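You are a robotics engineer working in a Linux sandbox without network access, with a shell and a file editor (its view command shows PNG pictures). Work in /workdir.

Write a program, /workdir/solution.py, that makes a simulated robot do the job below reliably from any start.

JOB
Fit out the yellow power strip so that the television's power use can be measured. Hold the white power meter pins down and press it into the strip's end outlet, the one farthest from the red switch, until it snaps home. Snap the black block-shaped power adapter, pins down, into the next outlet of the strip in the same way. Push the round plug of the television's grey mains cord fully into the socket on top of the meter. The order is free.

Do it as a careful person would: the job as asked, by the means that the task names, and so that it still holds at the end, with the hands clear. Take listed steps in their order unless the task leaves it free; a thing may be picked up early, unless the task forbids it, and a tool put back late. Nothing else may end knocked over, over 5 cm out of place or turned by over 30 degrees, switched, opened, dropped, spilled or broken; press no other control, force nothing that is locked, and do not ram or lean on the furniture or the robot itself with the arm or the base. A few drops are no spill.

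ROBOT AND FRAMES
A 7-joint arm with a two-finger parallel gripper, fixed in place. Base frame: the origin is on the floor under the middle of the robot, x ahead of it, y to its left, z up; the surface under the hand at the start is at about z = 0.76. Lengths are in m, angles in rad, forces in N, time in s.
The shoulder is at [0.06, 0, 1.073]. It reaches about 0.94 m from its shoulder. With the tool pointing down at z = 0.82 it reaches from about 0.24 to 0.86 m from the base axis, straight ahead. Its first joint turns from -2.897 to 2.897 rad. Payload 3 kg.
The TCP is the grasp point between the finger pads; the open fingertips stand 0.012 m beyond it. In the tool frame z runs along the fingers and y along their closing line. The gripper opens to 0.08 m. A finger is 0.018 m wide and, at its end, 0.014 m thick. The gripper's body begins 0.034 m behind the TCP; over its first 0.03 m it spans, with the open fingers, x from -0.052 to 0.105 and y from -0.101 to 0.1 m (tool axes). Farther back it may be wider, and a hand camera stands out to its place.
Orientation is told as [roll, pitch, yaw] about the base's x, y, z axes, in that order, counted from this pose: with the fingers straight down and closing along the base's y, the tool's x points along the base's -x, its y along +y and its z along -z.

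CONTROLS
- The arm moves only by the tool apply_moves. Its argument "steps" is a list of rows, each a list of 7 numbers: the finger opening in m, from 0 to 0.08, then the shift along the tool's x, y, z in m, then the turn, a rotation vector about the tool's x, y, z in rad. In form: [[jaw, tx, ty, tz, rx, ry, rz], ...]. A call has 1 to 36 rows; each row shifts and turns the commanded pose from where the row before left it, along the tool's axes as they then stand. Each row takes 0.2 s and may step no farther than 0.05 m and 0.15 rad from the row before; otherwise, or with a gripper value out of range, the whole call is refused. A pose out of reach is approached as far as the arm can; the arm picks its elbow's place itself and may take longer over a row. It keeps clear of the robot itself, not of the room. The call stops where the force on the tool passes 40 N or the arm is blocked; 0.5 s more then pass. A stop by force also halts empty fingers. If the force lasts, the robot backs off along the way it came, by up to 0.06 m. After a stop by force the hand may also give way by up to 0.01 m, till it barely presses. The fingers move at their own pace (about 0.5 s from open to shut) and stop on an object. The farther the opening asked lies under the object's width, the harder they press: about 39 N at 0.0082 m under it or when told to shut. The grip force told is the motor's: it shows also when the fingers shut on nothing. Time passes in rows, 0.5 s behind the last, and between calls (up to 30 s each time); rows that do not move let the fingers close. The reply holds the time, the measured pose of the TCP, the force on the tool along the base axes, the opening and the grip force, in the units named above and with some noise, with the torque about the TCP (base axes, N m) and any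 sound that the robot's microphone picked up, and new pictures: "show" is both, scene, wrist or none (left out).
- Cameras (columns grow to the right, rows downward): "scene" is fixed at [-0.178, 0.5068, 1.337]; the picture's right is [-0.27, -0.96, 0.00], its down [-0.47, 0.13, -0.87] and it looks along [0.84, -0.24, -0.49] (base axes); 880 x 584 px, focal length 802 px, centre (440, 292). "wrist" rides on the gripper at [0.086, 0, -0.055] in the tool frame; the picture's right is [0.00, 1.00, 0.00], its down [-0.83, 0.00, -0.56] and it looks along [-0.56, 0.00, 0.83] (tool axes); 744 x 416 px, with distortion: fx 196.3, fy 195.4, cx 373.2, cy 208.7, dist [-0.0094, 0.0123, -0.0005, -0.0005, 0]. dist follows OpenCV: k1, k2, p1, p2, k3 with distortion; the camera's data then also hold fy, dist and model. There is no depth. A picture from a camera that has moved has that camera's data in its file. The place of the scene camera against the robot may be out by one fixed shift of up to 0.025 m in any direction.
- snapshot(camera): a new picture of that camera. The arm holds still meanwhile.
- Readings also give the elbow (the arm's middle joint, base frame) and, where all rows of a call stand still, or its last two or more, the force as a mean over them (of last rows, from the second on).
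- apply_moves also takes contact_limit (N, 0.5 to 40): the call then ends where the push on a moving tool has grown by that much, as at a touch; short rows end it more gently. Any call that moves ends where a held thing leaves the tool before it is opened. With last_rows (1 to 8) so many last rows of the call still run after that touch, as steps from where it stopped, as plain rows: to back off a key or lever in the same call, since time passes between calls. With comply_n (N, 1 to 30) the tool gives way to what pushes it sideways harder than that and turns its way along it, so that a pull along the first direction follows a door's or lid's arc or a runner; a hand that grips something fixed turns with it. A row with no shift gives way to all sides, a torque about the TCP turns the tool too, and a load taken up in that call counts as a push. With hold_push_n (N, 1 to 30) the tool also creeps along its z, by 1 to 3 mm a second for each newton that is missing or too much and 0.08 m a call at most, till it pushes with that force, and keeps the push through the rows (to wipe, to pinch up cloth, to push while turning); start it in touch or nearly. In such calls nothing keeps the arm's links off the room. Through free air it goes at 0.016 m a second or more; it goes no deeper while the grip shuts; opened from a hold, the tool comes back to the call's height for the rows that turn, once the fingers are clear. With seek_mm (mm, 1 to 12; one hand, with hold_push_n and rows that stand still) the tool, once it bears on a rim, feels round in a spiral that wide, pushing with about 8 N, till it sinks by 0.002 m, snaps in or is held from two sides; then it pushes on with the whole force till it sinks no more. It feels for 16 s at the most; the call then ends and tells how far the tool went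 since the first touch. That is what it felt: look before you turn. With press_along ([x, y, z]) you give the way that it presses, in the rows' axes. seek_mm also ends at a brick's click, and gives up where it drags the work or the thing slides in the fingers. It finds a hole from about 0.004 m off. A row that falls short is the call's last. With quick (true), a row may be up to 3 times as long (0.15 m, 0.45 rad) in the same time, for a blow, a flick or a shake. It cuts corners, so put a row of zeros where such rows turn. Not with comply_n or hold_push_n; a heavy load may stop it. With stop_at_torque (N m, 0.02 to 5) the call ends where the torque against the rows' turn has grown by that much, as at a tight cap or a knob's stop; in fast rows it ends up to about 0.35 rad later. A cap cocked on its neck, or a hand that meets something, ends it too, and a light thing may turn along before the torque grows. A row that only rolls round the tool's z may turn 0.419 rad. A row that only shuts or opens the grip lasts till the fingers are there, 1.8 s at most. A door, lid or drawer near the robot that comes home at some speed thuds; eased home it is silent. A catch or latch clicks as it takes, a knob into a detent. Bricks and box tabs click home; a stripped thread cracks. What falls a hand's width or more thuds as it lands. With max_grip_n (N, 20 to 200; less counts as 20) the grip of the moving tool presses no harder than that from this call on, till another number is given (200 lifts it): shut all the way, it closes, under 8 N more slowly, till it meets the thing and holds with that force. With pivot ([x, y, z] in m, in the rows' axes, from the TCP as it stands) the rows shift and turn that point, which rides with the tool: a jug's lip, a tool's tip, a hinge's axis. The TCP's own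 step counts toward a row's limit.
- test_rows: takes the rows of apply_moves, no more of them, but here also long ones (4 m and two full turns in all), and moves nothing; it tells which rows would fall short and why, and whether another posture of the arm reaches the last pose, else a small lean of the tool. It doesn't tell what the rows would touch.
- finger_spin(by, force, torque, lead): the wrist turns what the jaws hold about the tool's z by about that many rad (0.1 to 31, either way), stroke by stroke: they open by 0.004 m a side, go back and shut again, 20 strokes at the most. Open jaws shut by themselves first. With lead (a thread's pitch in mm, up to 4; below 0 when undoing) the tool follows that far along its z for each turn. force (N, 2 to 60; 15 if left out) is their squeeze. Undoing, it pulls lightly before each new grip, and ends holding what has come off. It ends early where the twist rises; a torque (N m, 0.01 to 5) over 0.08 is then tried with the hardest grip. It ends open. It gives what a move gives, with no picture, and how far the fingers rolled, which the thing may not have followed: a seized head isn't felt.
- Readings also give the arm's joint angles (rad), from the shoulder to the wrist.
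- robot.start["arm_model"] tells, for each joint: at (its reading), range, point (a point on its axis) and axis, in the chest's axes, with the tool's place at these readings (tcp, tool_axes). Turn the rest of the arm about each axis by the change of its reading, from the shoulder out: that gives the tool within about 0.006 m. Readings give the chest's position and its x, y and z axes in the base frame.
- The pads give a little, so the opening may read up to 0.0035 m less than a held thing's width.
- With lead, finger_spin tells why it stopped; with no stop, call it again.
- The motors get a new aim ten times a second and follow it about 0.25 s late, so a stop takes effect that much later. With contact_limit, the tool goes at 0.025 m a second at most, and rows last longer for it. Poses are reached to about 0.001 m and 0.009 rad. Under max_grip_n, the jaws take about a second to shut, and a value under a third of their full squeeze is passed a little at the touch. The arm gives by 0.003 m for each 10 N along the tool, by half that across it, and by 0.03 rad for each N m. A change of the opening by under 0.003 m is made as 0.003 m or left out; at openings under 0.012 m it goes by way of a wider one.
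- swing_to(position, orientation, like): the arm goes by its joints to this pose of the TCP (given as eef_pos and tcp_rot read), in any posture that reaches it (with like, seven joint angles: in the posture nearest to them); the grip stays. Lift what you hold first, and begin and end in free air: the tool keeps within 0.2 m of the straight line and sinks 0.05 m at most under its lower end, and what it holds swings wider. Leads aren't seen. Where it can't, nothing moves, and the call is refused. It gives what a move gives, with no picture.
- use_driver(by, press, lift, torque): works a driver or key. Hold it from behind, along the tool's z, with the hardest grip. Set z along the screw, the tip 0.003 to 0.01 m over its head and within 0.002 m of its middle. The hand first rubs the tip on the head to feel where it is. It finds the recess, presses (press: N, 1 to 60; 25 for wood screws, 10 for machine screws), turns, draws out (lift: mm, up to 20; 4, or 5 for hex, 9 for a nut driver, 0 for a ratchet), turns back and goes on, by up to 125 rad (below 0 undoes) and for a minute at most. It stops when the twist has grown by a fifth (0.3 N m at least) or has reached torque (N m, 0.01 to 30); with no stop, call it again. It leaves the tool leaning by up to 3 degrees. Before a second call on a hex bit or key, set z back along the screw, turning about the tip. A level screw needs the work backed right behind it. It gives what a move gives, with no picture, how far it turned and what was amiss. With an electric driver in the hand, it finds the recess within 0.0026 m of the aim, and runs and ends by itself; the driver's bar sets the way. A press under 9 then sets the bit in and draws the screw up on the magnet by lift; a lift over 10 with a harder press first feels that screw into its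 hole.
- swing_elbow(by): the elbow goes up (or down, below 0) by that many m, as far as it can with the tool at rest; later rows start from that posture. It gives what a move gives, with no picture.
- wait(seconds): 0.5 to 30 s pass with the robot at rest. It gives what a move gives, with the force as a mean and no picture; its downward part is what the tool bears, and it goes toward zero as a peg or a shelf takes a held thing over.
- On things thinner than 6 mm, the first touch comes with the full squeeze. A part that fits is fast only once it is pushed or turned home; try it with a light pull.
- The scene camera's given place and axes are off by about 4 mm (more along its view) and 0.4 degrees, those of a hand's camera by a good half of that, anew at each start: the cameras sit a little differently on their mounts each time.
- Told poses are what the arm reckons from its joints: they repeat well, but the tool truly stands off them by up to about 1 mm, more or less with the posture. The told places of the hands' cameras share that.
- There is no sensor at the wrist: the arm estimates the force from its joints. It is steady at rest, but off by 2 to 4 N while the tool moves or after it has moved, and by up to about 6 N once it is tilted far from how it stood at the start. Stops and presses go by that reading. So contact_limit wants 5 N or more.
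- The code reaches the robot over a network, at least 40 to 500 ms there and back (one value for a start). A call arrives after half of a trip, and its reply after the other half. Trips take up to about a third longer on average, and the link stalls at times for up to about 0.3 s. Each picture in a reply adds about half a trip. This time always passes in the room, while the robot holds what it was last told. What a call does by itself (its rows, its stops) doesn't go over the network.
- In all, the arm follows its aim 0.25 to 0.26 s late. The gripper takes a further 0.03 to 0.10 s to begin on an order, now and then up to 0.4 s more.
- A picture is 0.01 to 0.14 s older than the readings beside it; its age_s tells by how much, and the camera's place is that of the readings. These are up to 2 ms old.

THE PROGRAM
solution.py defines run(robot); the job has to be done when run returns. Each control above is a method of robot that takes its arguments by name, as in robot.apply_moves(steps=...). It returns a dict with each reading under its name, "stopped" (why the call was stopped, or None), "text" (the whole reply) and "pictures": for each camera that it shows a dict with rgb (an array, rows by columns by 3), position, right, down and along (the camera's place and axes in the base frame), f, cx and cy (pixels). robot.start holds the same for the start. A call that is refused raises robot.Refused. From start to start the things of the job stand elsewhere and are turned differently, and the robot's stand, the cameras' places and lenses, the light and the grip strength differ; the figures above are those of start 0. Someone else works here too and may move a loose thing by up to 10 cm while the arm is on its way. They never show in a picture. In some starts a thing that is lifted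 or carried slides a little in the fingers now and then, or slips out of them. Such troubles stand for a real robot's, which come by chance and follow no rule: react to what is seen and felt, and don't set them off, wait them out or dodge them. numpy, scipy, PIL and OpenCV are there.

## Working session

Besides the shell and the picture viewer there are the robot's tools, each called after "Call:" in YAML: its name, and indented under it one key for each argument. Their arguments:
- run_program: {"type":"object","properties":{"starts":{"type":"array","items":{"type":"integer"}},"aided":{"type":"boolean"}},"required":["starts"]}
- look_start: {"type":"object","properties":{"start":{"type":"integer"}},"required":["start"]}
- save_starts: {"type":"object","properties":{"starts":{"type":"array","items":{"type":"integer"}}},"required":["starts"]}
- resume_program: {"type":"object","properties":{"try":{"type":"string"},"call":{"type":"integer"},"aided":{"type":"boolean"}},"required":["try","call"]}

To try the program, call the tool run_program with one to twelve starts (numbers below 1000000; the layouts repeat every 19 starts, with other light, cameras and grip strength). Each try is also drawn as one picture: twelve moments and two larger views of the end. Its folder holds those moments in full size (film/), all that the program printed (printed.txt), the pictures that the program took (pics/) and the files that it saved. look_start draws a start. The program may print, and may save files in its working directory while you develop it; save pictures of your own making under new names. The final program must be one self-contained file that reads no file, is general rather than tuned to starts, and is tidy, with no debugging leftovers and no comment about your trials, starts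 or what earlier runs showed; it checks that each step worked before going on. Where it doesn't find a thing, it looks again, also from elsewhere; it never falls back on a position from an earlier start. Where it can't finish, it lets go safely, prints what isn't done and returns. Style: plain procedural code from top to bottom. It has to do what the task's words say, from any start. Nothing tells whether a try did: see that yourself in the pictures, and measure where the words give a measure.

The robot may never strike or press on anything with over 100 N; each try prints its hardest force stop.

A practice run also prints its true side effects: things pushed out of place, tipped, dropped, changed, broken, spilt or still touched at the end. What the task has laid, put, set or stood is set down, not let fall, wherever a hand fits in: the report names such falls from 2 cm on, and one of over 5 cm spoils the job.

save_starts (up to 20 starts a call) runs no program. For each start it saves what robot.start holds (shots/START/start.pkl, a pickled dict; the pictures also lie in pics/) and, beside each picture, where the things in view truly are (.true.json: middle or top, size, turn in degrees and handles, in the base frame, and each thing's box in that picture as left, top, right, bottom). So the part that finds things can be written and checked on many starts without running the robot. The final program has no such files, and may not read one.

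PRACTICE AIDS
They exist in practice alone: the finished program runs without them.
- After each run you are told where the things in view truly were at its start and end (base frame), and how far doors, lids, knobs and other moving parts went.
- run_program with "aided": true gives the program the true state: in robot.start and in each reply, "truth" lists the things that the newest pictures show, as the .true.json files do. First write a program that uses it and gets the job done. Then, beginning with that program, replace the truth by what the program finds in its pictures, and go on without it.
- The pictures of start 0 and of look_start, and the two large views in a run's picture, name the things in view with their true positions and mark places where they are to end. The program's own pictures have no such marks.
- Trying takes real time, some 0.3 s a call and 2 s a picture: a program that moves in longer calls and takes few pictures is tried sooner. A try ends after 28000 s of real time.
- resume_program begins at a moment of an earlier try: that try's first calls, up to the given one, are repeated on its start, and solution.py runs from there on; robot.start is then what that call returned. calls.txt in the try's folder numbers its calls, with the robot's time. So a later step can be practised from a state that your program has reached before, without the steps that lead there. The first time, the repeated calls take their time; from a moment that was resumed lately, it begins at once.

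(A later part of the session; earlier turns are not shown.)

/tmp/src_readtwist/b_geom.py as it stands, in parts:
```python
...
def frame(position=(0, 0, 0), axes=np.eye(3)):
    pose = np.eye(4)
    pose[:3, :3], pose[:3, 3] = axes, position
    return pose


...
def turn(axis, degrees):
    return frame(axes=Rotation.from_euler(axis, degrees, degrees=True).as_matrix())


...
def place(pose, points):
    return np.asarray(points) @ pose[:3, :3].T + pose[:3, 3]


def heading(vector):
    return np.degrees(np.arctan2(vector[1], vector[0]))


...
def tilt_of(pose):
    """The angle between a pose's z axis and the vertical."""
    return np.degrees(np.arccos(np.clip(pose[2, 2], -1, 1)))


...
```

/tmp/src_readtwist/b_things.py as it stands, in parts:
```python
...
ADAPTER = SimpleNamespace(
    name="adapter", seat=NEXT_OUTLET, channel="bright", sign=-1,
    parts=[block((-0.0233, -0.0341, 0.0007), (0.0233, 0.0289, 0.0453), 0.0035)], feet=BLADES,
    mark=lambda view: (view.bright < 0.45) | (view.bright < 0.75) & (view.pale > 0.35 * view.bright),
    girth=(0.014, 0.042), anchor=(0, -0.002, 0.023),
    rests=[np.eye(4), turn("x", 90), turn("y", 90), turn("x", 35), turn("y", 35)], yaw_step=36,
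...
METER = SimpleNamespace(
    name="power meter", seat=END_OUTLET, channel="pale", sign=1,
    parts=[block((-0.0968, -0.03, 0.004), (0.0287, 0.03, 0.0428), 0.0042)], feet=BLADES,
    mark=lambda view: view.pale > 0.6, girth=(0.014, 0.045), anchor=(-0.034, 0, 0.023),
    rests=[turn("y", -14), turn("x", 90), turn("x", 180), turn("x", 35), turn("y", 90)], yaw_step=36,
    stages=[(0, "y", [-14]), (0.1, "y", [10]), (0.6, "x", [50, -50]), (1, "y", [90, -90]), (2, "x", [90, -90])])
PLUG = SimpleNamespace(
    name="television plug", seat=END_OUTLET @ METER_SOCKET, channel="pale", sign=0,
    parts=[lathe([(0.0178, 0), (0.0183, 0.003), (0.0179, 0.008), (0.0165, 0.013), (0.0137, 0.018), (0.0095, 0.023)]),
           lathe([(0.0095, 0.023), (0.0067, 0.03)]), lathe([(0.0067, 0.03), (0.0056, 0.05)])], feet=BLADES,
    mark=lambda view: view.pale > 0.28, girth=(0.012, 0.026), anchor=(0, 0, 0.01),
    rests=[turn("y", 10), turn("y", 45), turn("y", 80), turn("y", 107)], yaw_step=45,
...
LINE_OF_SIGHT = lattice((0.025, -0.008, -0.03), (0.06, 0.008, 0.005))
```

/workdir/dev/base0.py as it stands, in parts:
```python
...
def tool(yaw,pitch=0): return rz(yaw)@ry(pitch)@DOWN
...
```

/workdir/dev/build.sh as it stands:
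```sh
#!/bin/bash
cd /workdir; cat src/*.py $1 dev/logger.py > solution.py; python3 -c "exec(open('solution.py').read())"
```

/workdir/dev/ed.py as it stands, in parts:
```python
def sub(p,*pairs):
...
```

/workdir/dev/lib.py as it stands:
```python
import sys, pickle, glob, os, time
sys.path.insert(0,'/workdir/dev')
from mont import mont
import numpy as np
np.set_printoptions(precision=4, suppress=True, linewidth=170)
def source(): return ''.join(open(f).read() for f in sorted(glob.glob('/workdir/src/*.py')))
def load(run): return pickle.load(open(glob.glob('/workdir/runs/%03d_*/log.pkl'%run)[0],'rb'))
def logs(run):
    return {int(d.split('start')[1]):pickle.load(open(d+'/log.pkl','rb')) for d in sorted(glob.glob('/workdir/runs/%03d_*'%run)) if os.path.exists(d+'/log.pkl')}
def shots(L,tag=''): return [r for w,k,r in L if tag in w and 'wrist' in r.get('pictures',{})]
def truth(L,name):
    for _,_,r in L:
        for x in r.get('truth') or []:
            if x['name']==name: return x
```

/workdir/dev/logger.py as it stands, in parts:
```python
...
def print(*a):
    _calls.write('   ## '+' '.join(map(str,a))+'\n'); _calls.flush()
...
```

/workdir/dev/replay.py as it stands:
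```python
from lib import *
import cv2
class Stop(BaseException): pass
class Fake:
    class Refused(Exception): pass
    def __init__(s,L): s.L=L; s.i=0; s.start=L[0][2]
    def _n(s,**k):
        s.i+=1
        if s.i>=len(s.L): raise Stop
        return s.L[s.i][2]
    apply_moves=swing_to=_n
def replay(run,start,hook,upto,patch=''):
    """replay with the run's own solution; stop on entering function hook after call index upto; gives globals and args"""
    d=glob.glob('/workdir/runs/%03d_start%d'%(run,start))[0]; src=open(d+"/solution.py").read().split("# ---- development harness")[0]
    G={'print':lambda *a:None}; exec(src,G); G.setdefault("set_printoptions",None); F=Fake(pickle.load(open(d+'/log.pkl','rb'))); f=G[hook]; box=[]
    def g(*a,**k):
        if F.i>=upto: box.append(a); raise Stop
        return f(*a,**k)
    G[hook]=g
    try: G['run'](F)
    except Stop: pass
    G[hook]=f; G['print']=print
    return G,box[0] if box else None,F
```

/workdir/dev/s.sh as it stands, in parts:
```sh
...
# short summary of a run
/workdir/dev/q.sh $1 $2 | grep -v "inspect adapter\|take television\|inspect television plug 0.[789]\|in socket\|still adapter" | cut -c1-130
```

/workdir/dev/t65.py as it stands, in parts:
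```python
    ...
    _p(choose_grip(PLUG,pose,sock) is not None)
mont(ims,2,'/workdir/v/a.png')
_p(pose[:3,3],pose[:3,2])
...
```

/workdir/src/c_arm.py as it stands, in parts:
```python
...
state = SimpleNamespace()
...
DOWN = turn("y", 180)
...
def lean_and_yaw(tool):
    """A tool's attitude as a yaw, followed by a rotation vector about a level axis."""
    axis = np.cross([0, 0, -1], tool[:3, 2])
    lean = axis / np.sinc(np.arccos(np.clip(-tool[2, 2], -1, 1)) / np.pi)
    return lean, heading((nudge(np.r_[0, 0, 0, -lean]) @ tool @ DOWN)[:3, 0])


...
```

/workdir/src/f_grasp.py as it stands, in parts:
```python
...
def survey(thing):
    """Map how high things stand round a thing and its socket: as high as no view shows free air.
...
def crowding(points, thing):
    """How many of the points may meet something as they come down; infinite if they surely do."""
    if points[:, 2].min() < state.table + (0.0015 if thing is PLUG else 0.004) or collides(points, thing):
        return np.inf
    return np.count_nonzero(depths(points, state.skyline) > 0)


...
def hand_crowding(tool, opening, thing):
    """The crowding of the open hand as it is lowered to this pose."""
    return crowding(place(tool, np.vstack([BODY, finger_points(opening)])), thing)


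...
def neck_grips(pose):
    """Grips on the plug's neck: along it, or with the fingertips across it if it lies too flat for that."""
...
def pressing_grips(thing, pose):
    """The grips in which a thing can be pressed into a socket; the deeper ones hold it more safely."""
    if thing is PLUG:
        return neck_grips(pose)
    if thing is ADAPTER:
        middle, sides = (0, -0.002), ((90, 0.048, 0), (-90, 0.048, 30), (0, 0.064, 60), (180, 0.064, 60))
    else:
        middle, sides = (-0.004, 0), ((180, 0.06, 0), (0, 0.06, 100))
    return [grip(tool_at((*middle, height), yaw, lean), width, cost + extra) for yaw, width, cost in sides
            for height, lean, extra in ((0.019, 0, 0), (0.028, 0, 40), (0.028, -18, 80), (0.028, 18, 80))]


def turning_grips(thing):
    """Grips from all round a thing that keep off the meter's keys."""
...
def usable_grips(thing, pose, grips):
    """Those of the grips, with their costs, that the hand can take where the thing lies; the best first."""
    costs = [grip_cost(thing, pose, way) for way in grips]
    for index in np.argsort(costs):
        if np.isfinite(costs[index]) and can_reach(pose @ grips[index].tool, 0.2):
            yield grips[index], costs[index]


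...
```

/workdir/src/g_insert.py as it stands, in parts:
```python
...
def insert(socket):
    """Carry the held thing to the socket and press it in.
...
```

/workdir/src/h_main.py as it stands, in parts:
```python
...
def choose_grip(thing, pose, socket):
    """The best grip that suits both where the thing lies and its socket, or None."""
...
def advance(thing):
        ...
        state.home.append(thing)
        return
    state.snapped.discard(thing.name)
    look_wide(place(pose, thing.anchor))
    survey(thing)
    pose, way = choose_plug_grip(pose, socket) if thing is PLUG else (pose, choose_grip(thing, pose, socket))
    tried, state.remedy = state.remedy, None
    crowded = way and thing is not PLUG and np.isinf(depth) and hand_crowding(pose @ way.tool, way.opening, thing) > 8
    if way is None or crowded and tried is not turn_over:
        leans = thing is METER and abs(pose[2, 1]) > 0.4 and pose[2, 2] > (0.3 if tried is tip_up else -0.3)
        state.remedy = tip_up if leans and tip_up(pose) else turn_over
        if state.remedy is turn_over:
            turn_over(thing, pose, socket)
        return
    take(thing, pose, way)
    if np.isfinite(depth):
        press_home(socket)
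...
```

View /workdir/runs/056_start2017/film.png

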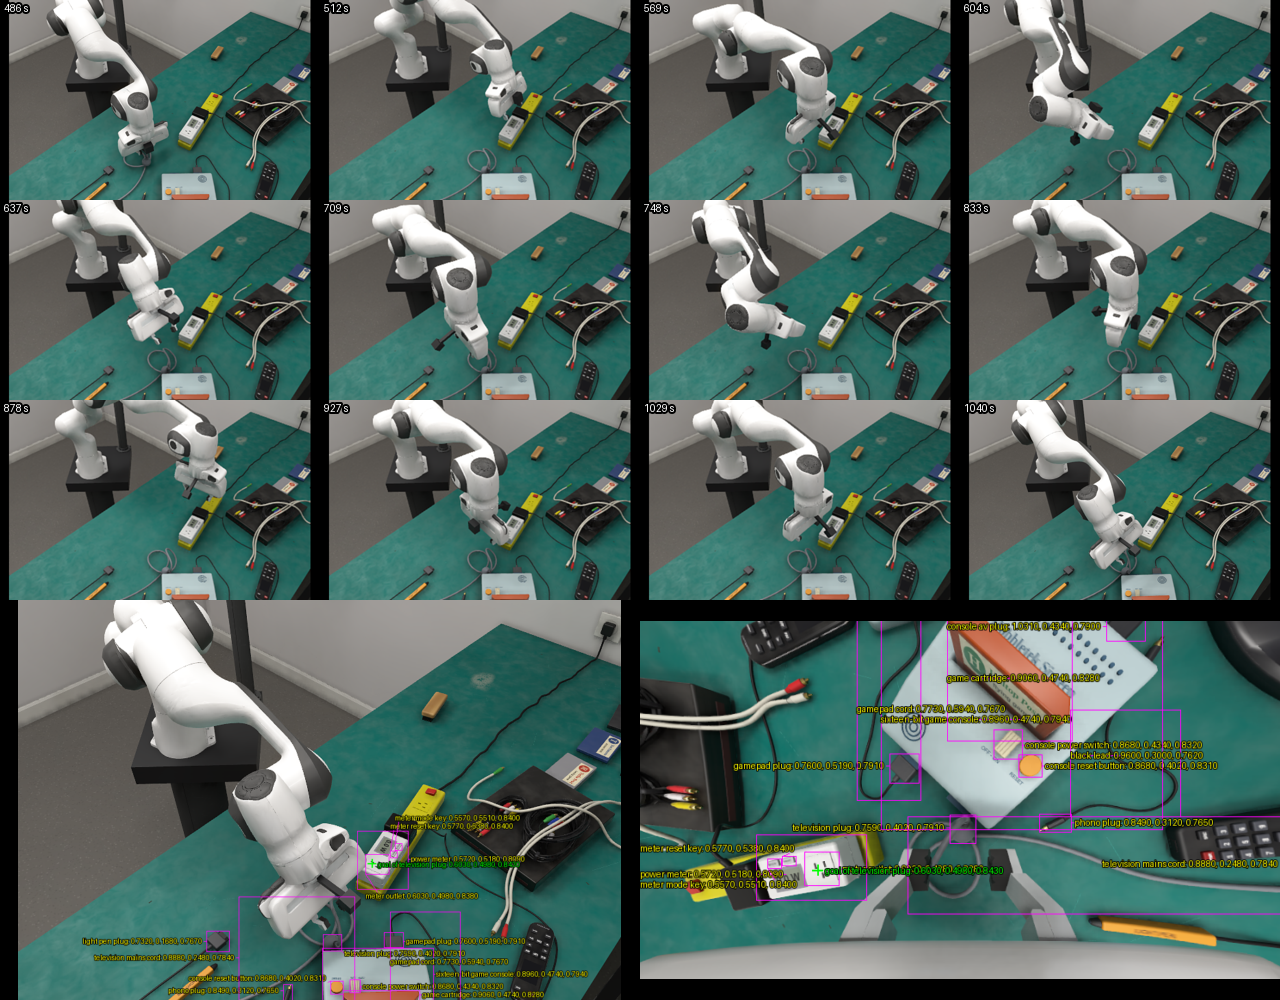

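```bash
cd /workdir; cat > dev/t66.py <<'E'
from replay import *
G,a,F=replay(56,2017,'turn_over',10)
_p=print; st=G['state']; exec(source()); print=lambda *a:None
for k,v in vars(st).items(): setattr(state,k,v)
state.home=[ADAPTER,METER]; pose=a[1]; sock=a[2]; ims=[]
pose = frame(pose[:3, 3]) @ turn("z", heading(pose[:3, 2])) @ turn("y", tilt_of(pose))
_p(pose[:3,3],pose[:3,2],F.i)
for state.barred in (False,True):
    survey(PLUG); state.swivel=1.3
    ims.append(cv2.resize(np.uint8(state.skyline[60:140,60:140]/.13*255),None,fx=6,fy=6,interpolation=0))
    for name,gs in (('neck',neck_grips(pose)),('turn',turning_grips(PLUG))):
        u=list(islice(usable_grips(PLUG,pose,gs),50))
        _p(state.barred,name,len(u),[(round(c),w.width,round(lean_and_yaw(pose@w.tool)[1]),round(tilt_of(pose@w.tool@DOWN)),int(hand_crowding(pose@w.tool,w.opening,PLUG))) for w,c in u[:8]])
    _p(choose_grip(PLUG,pose,sock) is not None)
ims+= [cv2.resize(np.uint8(np.clip(v.rgb[:, 160:576],0,255))[...,::-1],(480,480)) for v in list(state.views)[-10:-6]]
ims=[i if i.ndim==3 else np.dstack([i]*3) for i in ims]
cv2.imwrite('/workdir/v/a.png',np.vstack([np.hstack(ims[:3]),np.hstack(ims[3:])]))
E
cd dev; python3 t66.py
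```

```text
[0.7447 0.3962 0.7755] [0.2955 0.2653 0.9178] 64
False neck 16 [(497, 0.0108, 42, 22, 52), (501, 0.0108, 42, 7, 70), (501, 0.0108, 33, 22, 46), (518, 0.0108, 16, 27, 27), (530, 0.0108, 24, 11, 50), (532, 0.0108, 25, 24, 33), (534, 0.0108, 8, 30, 27), (540, 0.0108, 33, 8, 65)]
False turn 40 [(388, 0.036, -138, 37, 51), (459, 0.036, -138, 47, 61), (468, 0.036, 42, 27, 70), (573, 0.0108, 42, 27, 50), (583, 0.0108, 42, 37, 50), (592, 0.0108, 16, 22, 28), (604, 0.0108, 17, 31, 28), (612, 0.0108, 42, 17, 61)]
True
True neck 21 [(260, 0.0108, 24, 11, 16), (280, 0.0108, 33, 8, 23), (297, 0.0108, 25, 24, 6), (303, 0.0108, 16, 27, 4), (309, 0.0108, 8, 30, 2), (311, 0.0108, 33, 22, 12), (316, 0.0108, 42, 7, 33), (327, 0.0108, 42, 22, 18)]
True turn 50 [(104, 0.036, -138, 47, 3), (128, 0.036, -138, 37, 3), (138, 0.036, 42, 27, 4), (153, 0.036, 28, 9, 26), (182, 0.036, 42, 17, 15), (196, 0.036, 42, 7, 39), (228, 0.036, -138, 27, 22), (328, 0.036, 55, 9, 61)]
True
```

View /workdir/v/a.png

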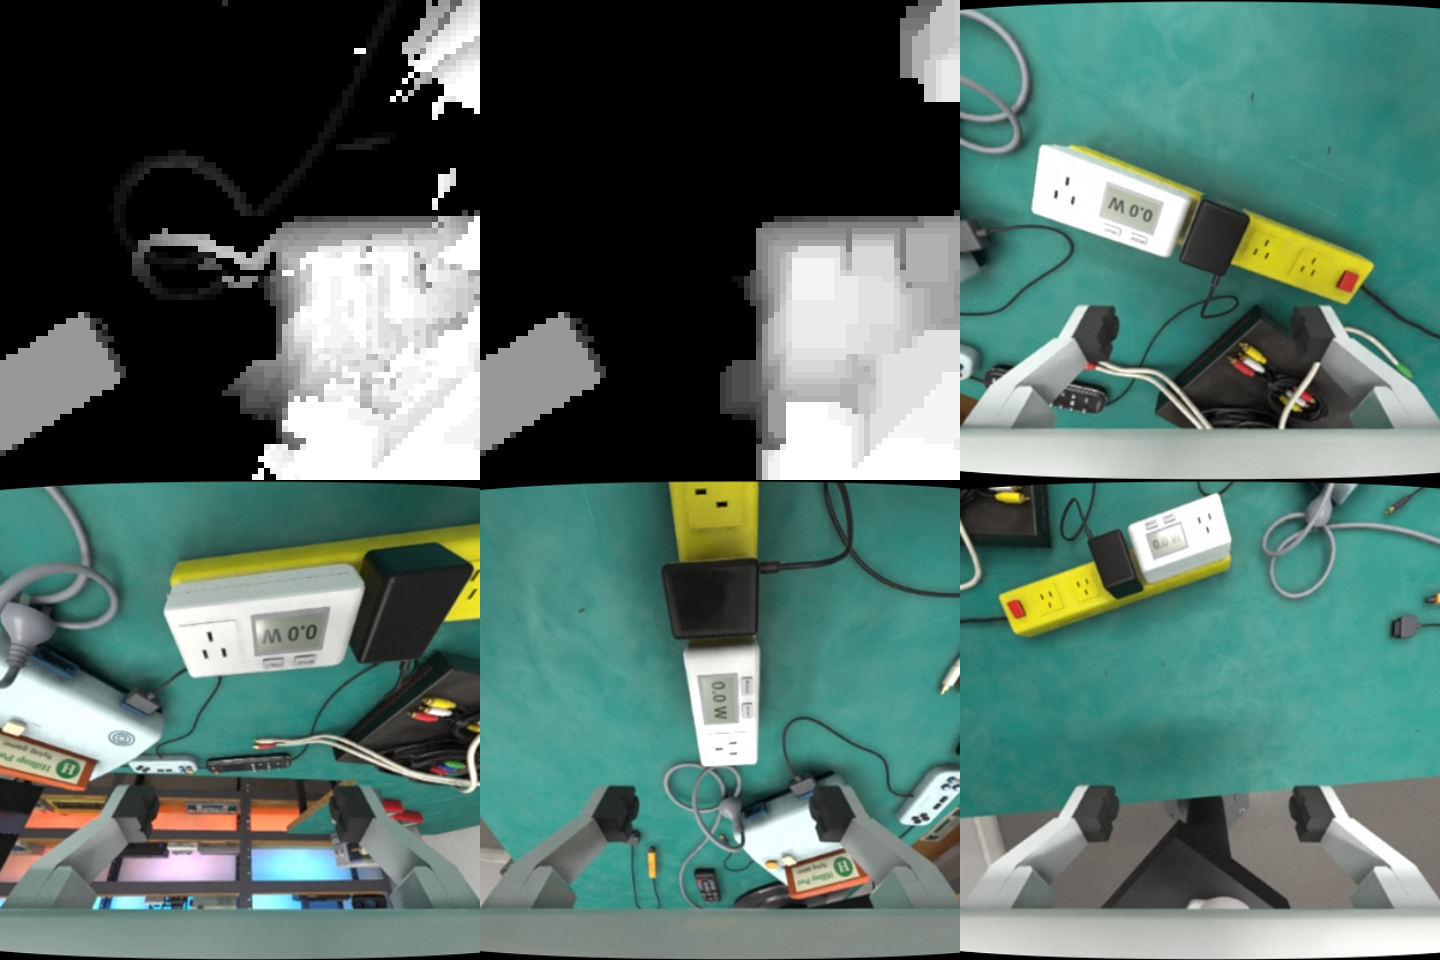

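```bash
cd /workdir; cat > dev/t67.py <<'E'
import glob,re,collections
rows=[]
for f in sorted(glob.glob('/workdir/runs/0[3-5]*/moves.txt')):
    L=[l for l in open(f) if '##' in l]
    for i,l in enumerate(L):
        m=re.search(r'take (.*) yaw (\S+) lean (\S+) theta (\S+) crowd (\S+)',l)
        if m:
            nxt=' '.join(L[i+1:i+4]); res='met' if 'met something on its way to' in nxt else 'miss' if re.search('not between',' '.join(L[i+1:i+4])) and 'transport' not in nxt else 'ok'
            rows.append((m[1],int(m[5]),int(m[3]),int(m[4]),res,f.split('/')[3]))
for name in ('television plug','adapter','power meter'):
    print(name)
    for lo,hi in ((0,5),(5,10),(10,20),(20,30),(30,45),(45,99)):
        print('  ',lo,hi,collections.Counter(r[4] for r in rows if r[0]==name and lo<=r[1]<hi))
for r in rows:
    if r[4]!='ok': print(r)
E
python3 dev/t67.py
```

```text
television plug
   0 5 Counter({'ok': 97, 'met': 5})
   5 10 Counter({'ok': 2})
   10 20 Counter({'ok': 2})
   20 30 Counter()
   30 45 Counter({'ok': 2})
   45 99 Counter({'met': 5})
adapter
   0 5 Counter({'ok': 66})
   5 10 Counter({'ok': 1})
   10 20 Counter()
   20 30 Counter()
   30 45 Counter()
   45 99 Counter()
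power meter
   0 5 Counter({'ok': 68, 'met': 1})
   5 10 Counter()
   10 20 Counter()
   20 30 Counter()
   30 45 Counter()
   45 99 Counter()
('television plug', 3, 40, 65, 'met', '037_start114')
('television plug', 4, 22, 84, 'met', '037_start114')
('television plug', 4, 40, 66, 'met', '037_start114')
('television plug', 3, 22, 84, 'met', '038_start114')
('television plug', 2, 26, 80, 'met', '038_start114')
('power meter', 2, 15, 0, 'met', '048_start1910')
('television plug', 51, 37, 60, 'met', '056_start2017')
('television plug', 54, 22, 50, 'met', '056_start2017')
('television plug', 53, 36, 70, 'met', '056_start2017')
('television plug', 69, 33, 60, 'met', '056_start2017')
('television plug', 68, 29, 60, 'met', '056_start2017')
```

```bash
cd /workdir; cat > /tmp/e.py <<'E'
import sys; sys.path.insert(0,'/workdir/dev')
from ed import sub
sub('f_grasp.py',
('''    if thing is PLUG:
        crowd += min(crowding(place(tool, LINE_OF_SIGHT), thing), 20)
    return way.cost + 5 * crowd + lean ** 2 / 40 + 200 * abs(tool[2, 1]) + 500 * tried
''','''    hidden = min(crowding(place(tool, LINE_OF_SIGHT), thing), 20) if thing is PLUG else 0
    return way.cost + 5 * (crowd + hidden) + crowd ** 2 / 4 + lean ** 2 / 40 + 200 * abs(tool[2, 1]) + 500 * tried
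'''))
E
python3 /tmp/e.py; dev/build.sh dev/res.py
```

```text
(no output)
```

Call:
resume_program:
  try: "054_start2017"
  call: 250
  aided: true

```text
start 2017: the program ran to its end; ended at 1312 s after 400 calls; force stops 0; side effects: none; picture: runs/057_start2017/film.png
truly, at the start (base frame, m): second board outlet middle [0.493, 0.57, 0.794], turned -33.0 degrees; right board outlet middle [0.6, 0.5, 0.794], turned -33.0 degrees; television plug middle [0.774, 0.25, 0.793], turned 108.0 degrees; meter outlet middle [0.427, 0.337, 0.82], turned -52.0 degrees; power adapter middle [0.379, 0.506, 0.791], turned -45.0 degrees; meter mode key middle [0.402, 0.4, 0.804], slid to -0.0 (shut 0.0, open 0.001); meter reset key middle [0.416, 0.382, 0.81], slid to -0.0 (shut 0.0, open 0.001); power board switch middle [0.347, 0.664, 0.796], turned to 12.0 degrees (shut -12.0, open 12.0); power meter middle [0.409, 0.359, 0.782], turned -52.0 degrees; power board middle [0.478, 0.579, 0.777], turned -33.0 degrees
truly, at the end (base frame, m): television plug middle [0.607, 0.501, 0.859], turned -32.0 degrees; meter outlet middle [0.606, 0.502, 0.838], turned -32.0 degrees; meter reset key middle [0.58, 0.541, 0.84], slid to -0.0 (shut 0.0, open 0.001); meter mode key middle [0.56, 0.554, 0.84], slid to -0.0 (shut 0.0, open 0.001); power meter middle [0.575, 0.521, 0.809], turned -32.0 degrees; power adapter middle [0.494, 0.568, 0.811], turned -32.0 degrees; gamepad plug middle [0.756, 0.521, 0.791], turned -91.0 degrees; power board middle [0.481, 0.581, 0.777], turned -32.0 degrees; gamepad cord middle [0.772, 0.595, 0.767]; console power switch middle [0.862, 0.435, 0.832], slid to 0.012 (shut 0.0, open 0.012); console reset button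 middle [0.862, 0.403, 0.831], slid to -0.0 (shut 0.0, open 0.003); game cartridge middle [0.901, 0.474, 0.828], turned -91.0 degrees; phono plug middle [0.718, 0.736, 0.765], turned -37.0 degrees; sixteen-bit game console middle [0.891, 0.474, 0.794], turned -91.0 degrees; adapter cord middle [0.785, 0.703, 0.771]; power board switch middle [0.349, 0.663, 0.796], turned to 12.0 degrees (shut -12.0, open 12.0)
truly, parts that move: meter mode key slides from 0 (shut) to 1 (open) mm: -0 at the start, -0 to -0 on the way, -0 at the end; meter reset key slides from 0 (shut) to 1 (open) mm: -0 at the start, -0 to -0 on the way, -0 at the end; power board switch turns from -12 (shut) to 12 (open) degrees: 12 at the start, 12 to 12 on the way, 12 at the end; console reset button slides from 0 (shut) to 3 (open) mm: -0 at the start, -0 to -0 on the way, -0 at the end; console power switch slides from 0 (shut) to 12 (open) mm: 12 at the start, 12 to 12 on the way, 12 at the end; television remote power key slides from 0 (shut) to 1 (open) mm: -0 at the start, -0 to -0 on the way, -0 at the end; television remote source key slides from 0 (shut) to 1 (open) mm: -0 at the start, -0 to -0 on the way, -0 at the end
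CRASH sture(over).tolist())
                                       ^^^^^^^^^^^^^^^^^^^^^^^^^^^^
  File "solution.py", line 1610, in call
    if len(s.log)>globals().get("_CAP",700): raise SystemError('dev cap')
                                             ^^^^^^^^^^^^^^^^^^^^^^^^^^^^
SystemError: dev cap
```

```bash
cd /workdir; grep '##' runs/057_start2017/moves.txt | grep -v 'transport\|depth\|in socket\|  held \|File\|\^\|truth plug' | cut -c1-150
```

```text
   ## inspect television plug 0.77 [0.681 0.458 0.786] 11 -0.001
   ## twist 4 0.48 2.56 0.32 yaw -132
   ## take television plug yaw 37.0 lean 3 theta 10 crowd 1
   ## unmoved 0.82 [ 0. -0. -0. 20.  9.  7.]
   ## unmoved 0.77 [  1.   1.  -1. -74.  45. -13.]
   ## held 0.86 [  0.   -0.1 -13.8  -0.3   1.    0.3]
   ## held 0.67 [ 0.  -0.2  0.1  0.   0.6  0.2]
   ## held 0.71 [-0.  -0.3 -0.1 -0.3 -0.1  0.6]
   ## held 0.61 [ 0.  -0.  -0.   0.3 -0.1  0.3]
   ## held 0.55 [-0.   0.1 -0.   0.2  0.3  0.1]
   ## held 0.47 [-0.  -0.  -0.   0.1  0.1  0. ]
   ## held 0.5 [ 0.  -0.   0.   0.   0.2  0.1]
   ## unmoved 0.89 [ -0.  -0.  -1.  -2. -17.   7.]
   ## held 0.5 [ 0.   0.1  0.1 -0.2  0.4  0.1]
   ## touch 14.4
   ## seek [ 1.3  2.  13.3  0.  -0.4 -0.1] 
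   ## held 0.44 [ 0.  -0.1  0.   0.4  1.3  0.1]
   ## held 0.46 [ 0.  -0.1  0.1  0.1  0.5  0.2]
   ## socket 0 [0.2 0.1 0.  0.  0.  0.4]
   ## held 0.48 [ 0.  -0.   0.1 -0.1  0.3  0.1]
   ## touch 13.8
   ## seek [ 0.9 -0.1 12.5  0.1  0.2 -0.2] 
   ## held 0.45 [ 0.   0.   0.  -0.7  3.7 -0.1]
   ## held 0.46 [ 0.   0.1  0.1 -0.2  0.2 -0.1]
   ## unmoved 0.96 [  0.  -0.  -1. -13. -18.   1.]
   ## held 0.47 [ 0.   0.   0.1  0.2 -0.2 -0.1]
   ## touch 13.3
   ## seek [-0.1 -0.6 12.2  0.1  0.  -0.1] 
   ## held 0.44 [ 0.   0.   0.1 -0.3  3.3 -0.3]
   ## held 0.35 [ 0.  -0.   0.1  0.4 -0.3 -0.3]
   ## unmoved 0.92 [ -0.   0.  -1.   5. -10.   2.]
   ## held 0.42 [ 0.   0.   0.   0.3 -0.3  0.1]
   ## touch 16.0
   ## seek [-0.5  0.9 16.  -0.   0.1  0.8] 
   ## held 0.66 [ 0.   0.1 -0.1  0.9 -1.4 -0.1]
   ## socket 0 [-0.  -0.5  0.   0.   0.  -0.1]
   ## held 0.67 [-0.   0.  -0.1  0.2  0.6 -0.1]
   ## touch 15.9
   ## seek [ 1.   0.2 15.7  0.2  0.3  0. ] 
   ## held 0.52 [-0.   0.   0.   0.3 -1.1  0.4]
   ## held 0.4 [ 0.   0.1 -0.1  0.3 -0.  -0.3]
   ## socket 0 [-0.1  0.4  0.   0.   0.   0.1]
   ## held 0.61 [ 0.   0.   6.6  1.8 -7.5 -0. ]
   ## touch 22.1
   ## seek [ 1.5  0.4 21.   0.   0.1  1.5] 
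   ## Starting afresh: the pins of the television plug do not find the slots.
   ## held 0.68 [-0.   0.1 -7.8 -1.2 10.9  0.1]
   ## held 0.8 [-0.  -0.1 -0.1 -0.1  0.   0.2]
   ## held 0.74 [ 0.   0.1 -0.  -0.4 -0.7 -0.1]
   ## held 0.74 [ 0.  -0.1 -0.   0.1 -0.3  0. ]
   ## held 0.75 [ 0.  -0.  -0.1 -0.5 -0.   0.1]
   ## held 0.7 [ 0.  -0.  -0.1  0.2 -0.1  0.1]
   ## held 0.72 [-0.  -0.1  0.  -0.6  0.4  0.2]
   ## held 0.72 [ 0.  -0.  -0.  -0.3 -0.1  0.1]
   ## held 0.81 [-0.   0.2 -0.   0.3  0.  -0.6]
   ## held 0.79 [-0.  -0.1  0.   0.2 -0.1  0.1]
   ## held 0.87 [-0.   0.   0.  -0.5 -0.1 -0.1]
   ## held 0.91 [-0.  -0.1 -0.   0.  -0.1  0.3]
   ## held 0.9 [-0.   0.2 -0.1 -0.4 -0.1 -0.6]
   ## held 0.93 [-0.   0.1  0.1  0.6  0.6 -0.1]
   ## While putting it back: the television plug could not be carried on.
   ## rise [1.9, -0.8, -1.0]
   ## rise [0.1, 0.6, -1.3]
   ## rise [0.3, -0.5, -1.5]
   ## rise [0.7, 0.5, -1.8]
   ## rise [2.2, 0.1, -1.4]
   ## inspect television plug 0.66 [0.707 0.372 0.78 ] 61 -0.001
   ## inspect television plug 0.72 [0.707 0.372 0.78 ] 61 -0.001
   ## twist 4 0.54 6.32 0.88 yaw 176
   ## take television plug yaw -90.0 lean 52 theta 10 crowd 7
   ## unmoved 0.74 [ 0. -0. -1. -0. -6.  4.]
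   ## unmoved 0.58 [-0. -0. -2.  4. 11. 25.]
   ## held 0.56 [ 0.   0.1 -0.2 -0.6 -1.4  0.8]
   ## held 0.67 [ 0.1  0.  -0.1  0.6 -1.   0.5]
   ## held 0.86 [ 0.   0.1 -0.3  1.1 -0.8  1.2]
   ## held 0.9 [ 0.1 -0.  -0.1  0.5  0.9 -0.1]
   ## held 0.86 [ 0.1 -0.  -0.1 -0.4 -0.8  0.2]
   ## held 0.84 [ 0.  -0.1 -0.2  0.2  0.2  0. ]
   ## held 0.87 [ 0.  -0.1 -0.2  0.1 -0.6 -0.1]
   ## held 0.87 [ 0.1  0.   0.1 -0.4  0.5  0.1]
   ## socket 0 [-0.2 -0.4  0.   0.   0.   0.2]
   ## held 0.9 [ 0.1 -0.  -0.   0.  -0.3  0.1]
   ## touch 15.2
   ## seek [ 4.1 -4.  14.7  0.6 -0.2  0.1] 
   ## held 0.85 [ 0.1 -0.  -0.   0.2  2.4  0.2]
   ## held 0.87 [ 0.1 -0.   0.  -0.2  0.7  0.4]
   ## socket 0 [ 0.1 -0.2  0.   0.   0.   0.4]
   ## held 0.88 [ 0.1  0.  -0.   0.1 -0.8  0.1]
   ## touch 15.1
   ## seek [-1.9  6.1  4.3 -0.9 -1.3 -1.7]  it sank and bears again, or is held from t
   ## held 0.52 [ 0.   0.   0.  -1.7 -2.1  0.5]
   ## press 32  1.6 [-3.1, -5.6, 24.7]
   ## press 35  1.9 [-1.0, -2.6, 0.9]
   ## held 0.47 [ 0.  -0.1  0.2  1.  -0.9  0.3]
   ## rock 0 0 False [-5.4, -5.1, 23.2]
   ## rock 4 0 False [-4.9, -3.7, 25.6]
   ## rock 4 60 False [-5.0, -4.6, 26.7]
   ## rock 4 120 False [-4.2, -5.5, 23.9]
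   ## rock 4 180 False [-3.1, -4.6, 23.2]
   ## rock 4 240 False [-2.9, -3.0, 24.7]
   ## rock 4 300 False [-3.7, -2.7, 24.6]
   ## rock 7 0 False [-7.9, -5.3, 25.8]
   ## rock 7 60 False [-5.1, -5.4, 26.7]
   ## rock 7 120 False [-2.6, -5.8, 26.7]
   ## rock 7 180 False [-1.9, -5.1, 24.6]
   ## rock 7 240 False [0.9, 1.2, 20.0]
   ## rock 7 300 False [-6.6, -1.1, 25.3]
   ## rock 0 0 False [-3.7, -5.5, 26.0]
   ## rise [0.6, -0.3, -1.4]
   ## rise [-0.5, -2.8, -5.1]
   ## rise [1.1, -0.7, -1.7]
   ## rise [0.1, -1.7, -1.1]
   ## rise [1.3, -0.6, -0.7]
   ## rise [0.6, -0.4, -0.6]
   ## rise [0.8, -0.8, -2.0]
   ## Traceback (most recent call last):
```

```bash
cd /workdir; grep '##' runs/057_start2017/moves.txt | grep 'twist\|truth\|seek\|press\|afresh' | cut -c1-110 | awk '/truth/{n++; if(n%3)next} {print}'; grep -n 'rock<' runs/057_start2017/moves.txt | head -3 | cut -c1-250
```

```text
   ## twist 4 0.48 2.56 0.32 yaw -132
   ##   truth plug: dyaw -12 tilt 5/5 d [-1. -1. -2.]
   ##   truth plug: dyaw -11 tilt 2/1 d [-0. -1. -3.]
   ##   truth plug: dyaw -10 tilt 1/1 d [-1. -1. -3.]
   ## seek [ 1.3  2.  13.3  0.  -0.4 -0.1] 
   ##   truth plug: dyaw -11 tilt 2/0 d [-1.  0. -4.]
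   ## seek [ 0.9 -0.1 12.5  0.1  0.2 -0.2] 
   ##   truth plug: dyaw -4 tilt 1/0 d [-2. -0. -3.]
   ## seek [-0.1 -0.6 12.2  0.1  0.  -0.1] 
   ##   truth plug: dyaw -13 tilt 2/1 d [-2.  0. -4.]
   ## seek [-0.5  0.9 16.  -0.   0.1  0.8] 
   ## seek [ 1.   0.2 15.7  0.2  0.3  0. ] 
   ##   truth plug: dyaw -17 tilt 1/1 d [-0. -1. -1.]
   ## seek [ 1.5  0.4 21.   0.   0.1  1.5] 
   ## Starting afresh: the pins of the television plug do not find the slots.
   ##   truth plug: dyaw 23 tilt 14/10 d [-1. -0. -2.]
   ##   truth plug: dyaw 23 tilt 10/7 d [-1. -0. -2.]
   ##   truth plug: dyaw 23 tilt 6/5 d [-1. -0. -2.]
   ##   truth plug: dyaw 23 tilt 4/8 d [-1. -1. -2.]
   ##   truth plug: dyaw 22 tilt 5/10 d [-1. -1. -2.]
   ## twist 4 0.54 6.32 0.88 yaw 176
   ##   truth plug: dyaw -2 tilt 57/50 d [-3.  1. -1.]
   ##   truth plug: dyaw -0 tilt 9/9 d [-1. -1. -2.]
   ##   truth plug: dyaw -0 tilt 5/1 d [-2. -1. -2.]
   ## seek [ 4.1 -4.  14.7  0.6 -0.2  0.1] 
   ##   truth plug: dyaw -3 tilt 2/2 d [-2. -1. -2.]
   ## seek [-1.9  6.1  4.3 -0.9 -1.3 -1.7]  it sank and bears again, or is held from t
   ##   truth plug: dyaw -2 tilt 12/4 d [-2. -1. -2.]
   ## press 32  1.6 [-3.1, -5.6, 24.7]
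   ## press 35  1.9 [-1.0, -2.6, 0.9]
552:355 rock<press_home<insert<advance<plug_in {'hold_push_n': 25} n4 | t1244 p[0.6048, 0.5034, 0.8846] r[ -1.9 -12.1  55.1] F[-5.4, -5.1, 23.2] op0.0108 q[ 0.81  0.72 -0.08  1.57  0.1   0.64 -0.28]  
554:356 rock<press_home<insert<advance<plug_in {'hold_push_n': 25} n4 | t1246 p[0.6078, 0.5013, 0.8845] r[  1.8 -12.3  54.3] F[-4.9, -3.7, 25.6] op0.0108 q[ 0.76  0.72 -0.03  1.56  0.16  0.67 -0.33]  
556:357 rock<press_home<insert<advance<plug_in {'hold_push_n': 25} n4 | t1247 p[0.6085, 0.5048, 0.8853] r[-0.1 -9.2 54.5] F[-5.0, -4.6, 26.7] op0.0108 q[ 0.79  0.75 -0.07  1.49  0.11  0.75 -0.28]  
```

View /workdir/runs/057_start2017/film.png

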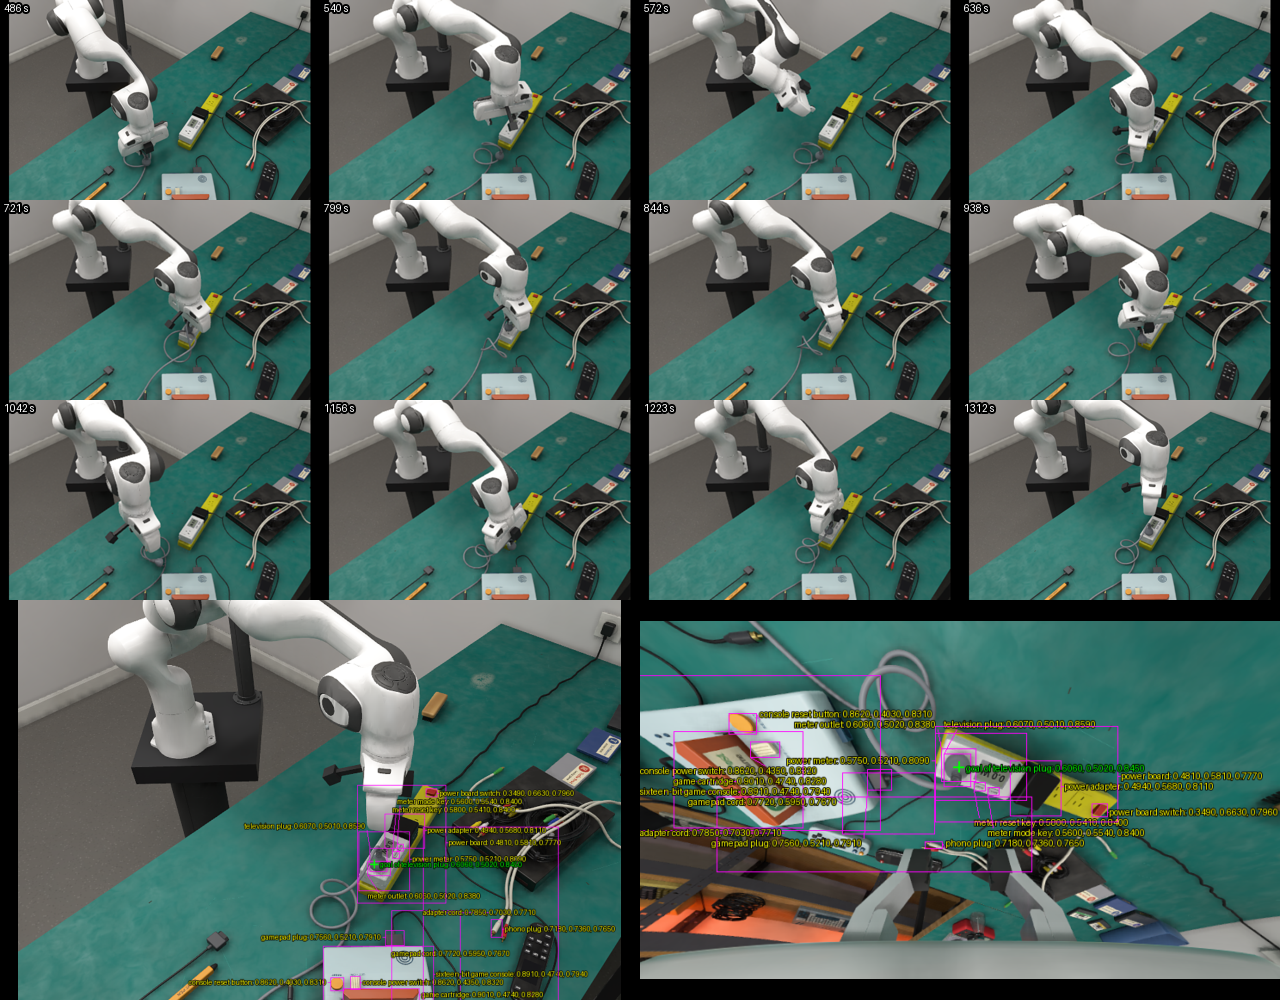

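```bash
cd /workdir; rm -rf /tmp/src_ctx10; cp -r src /tmp/src_ctx10; sed -i 's/get("_CAP",700)/get("_CAP",1100)/' dev/logger.py; dev/build.sh
```

```text
(no output)
```

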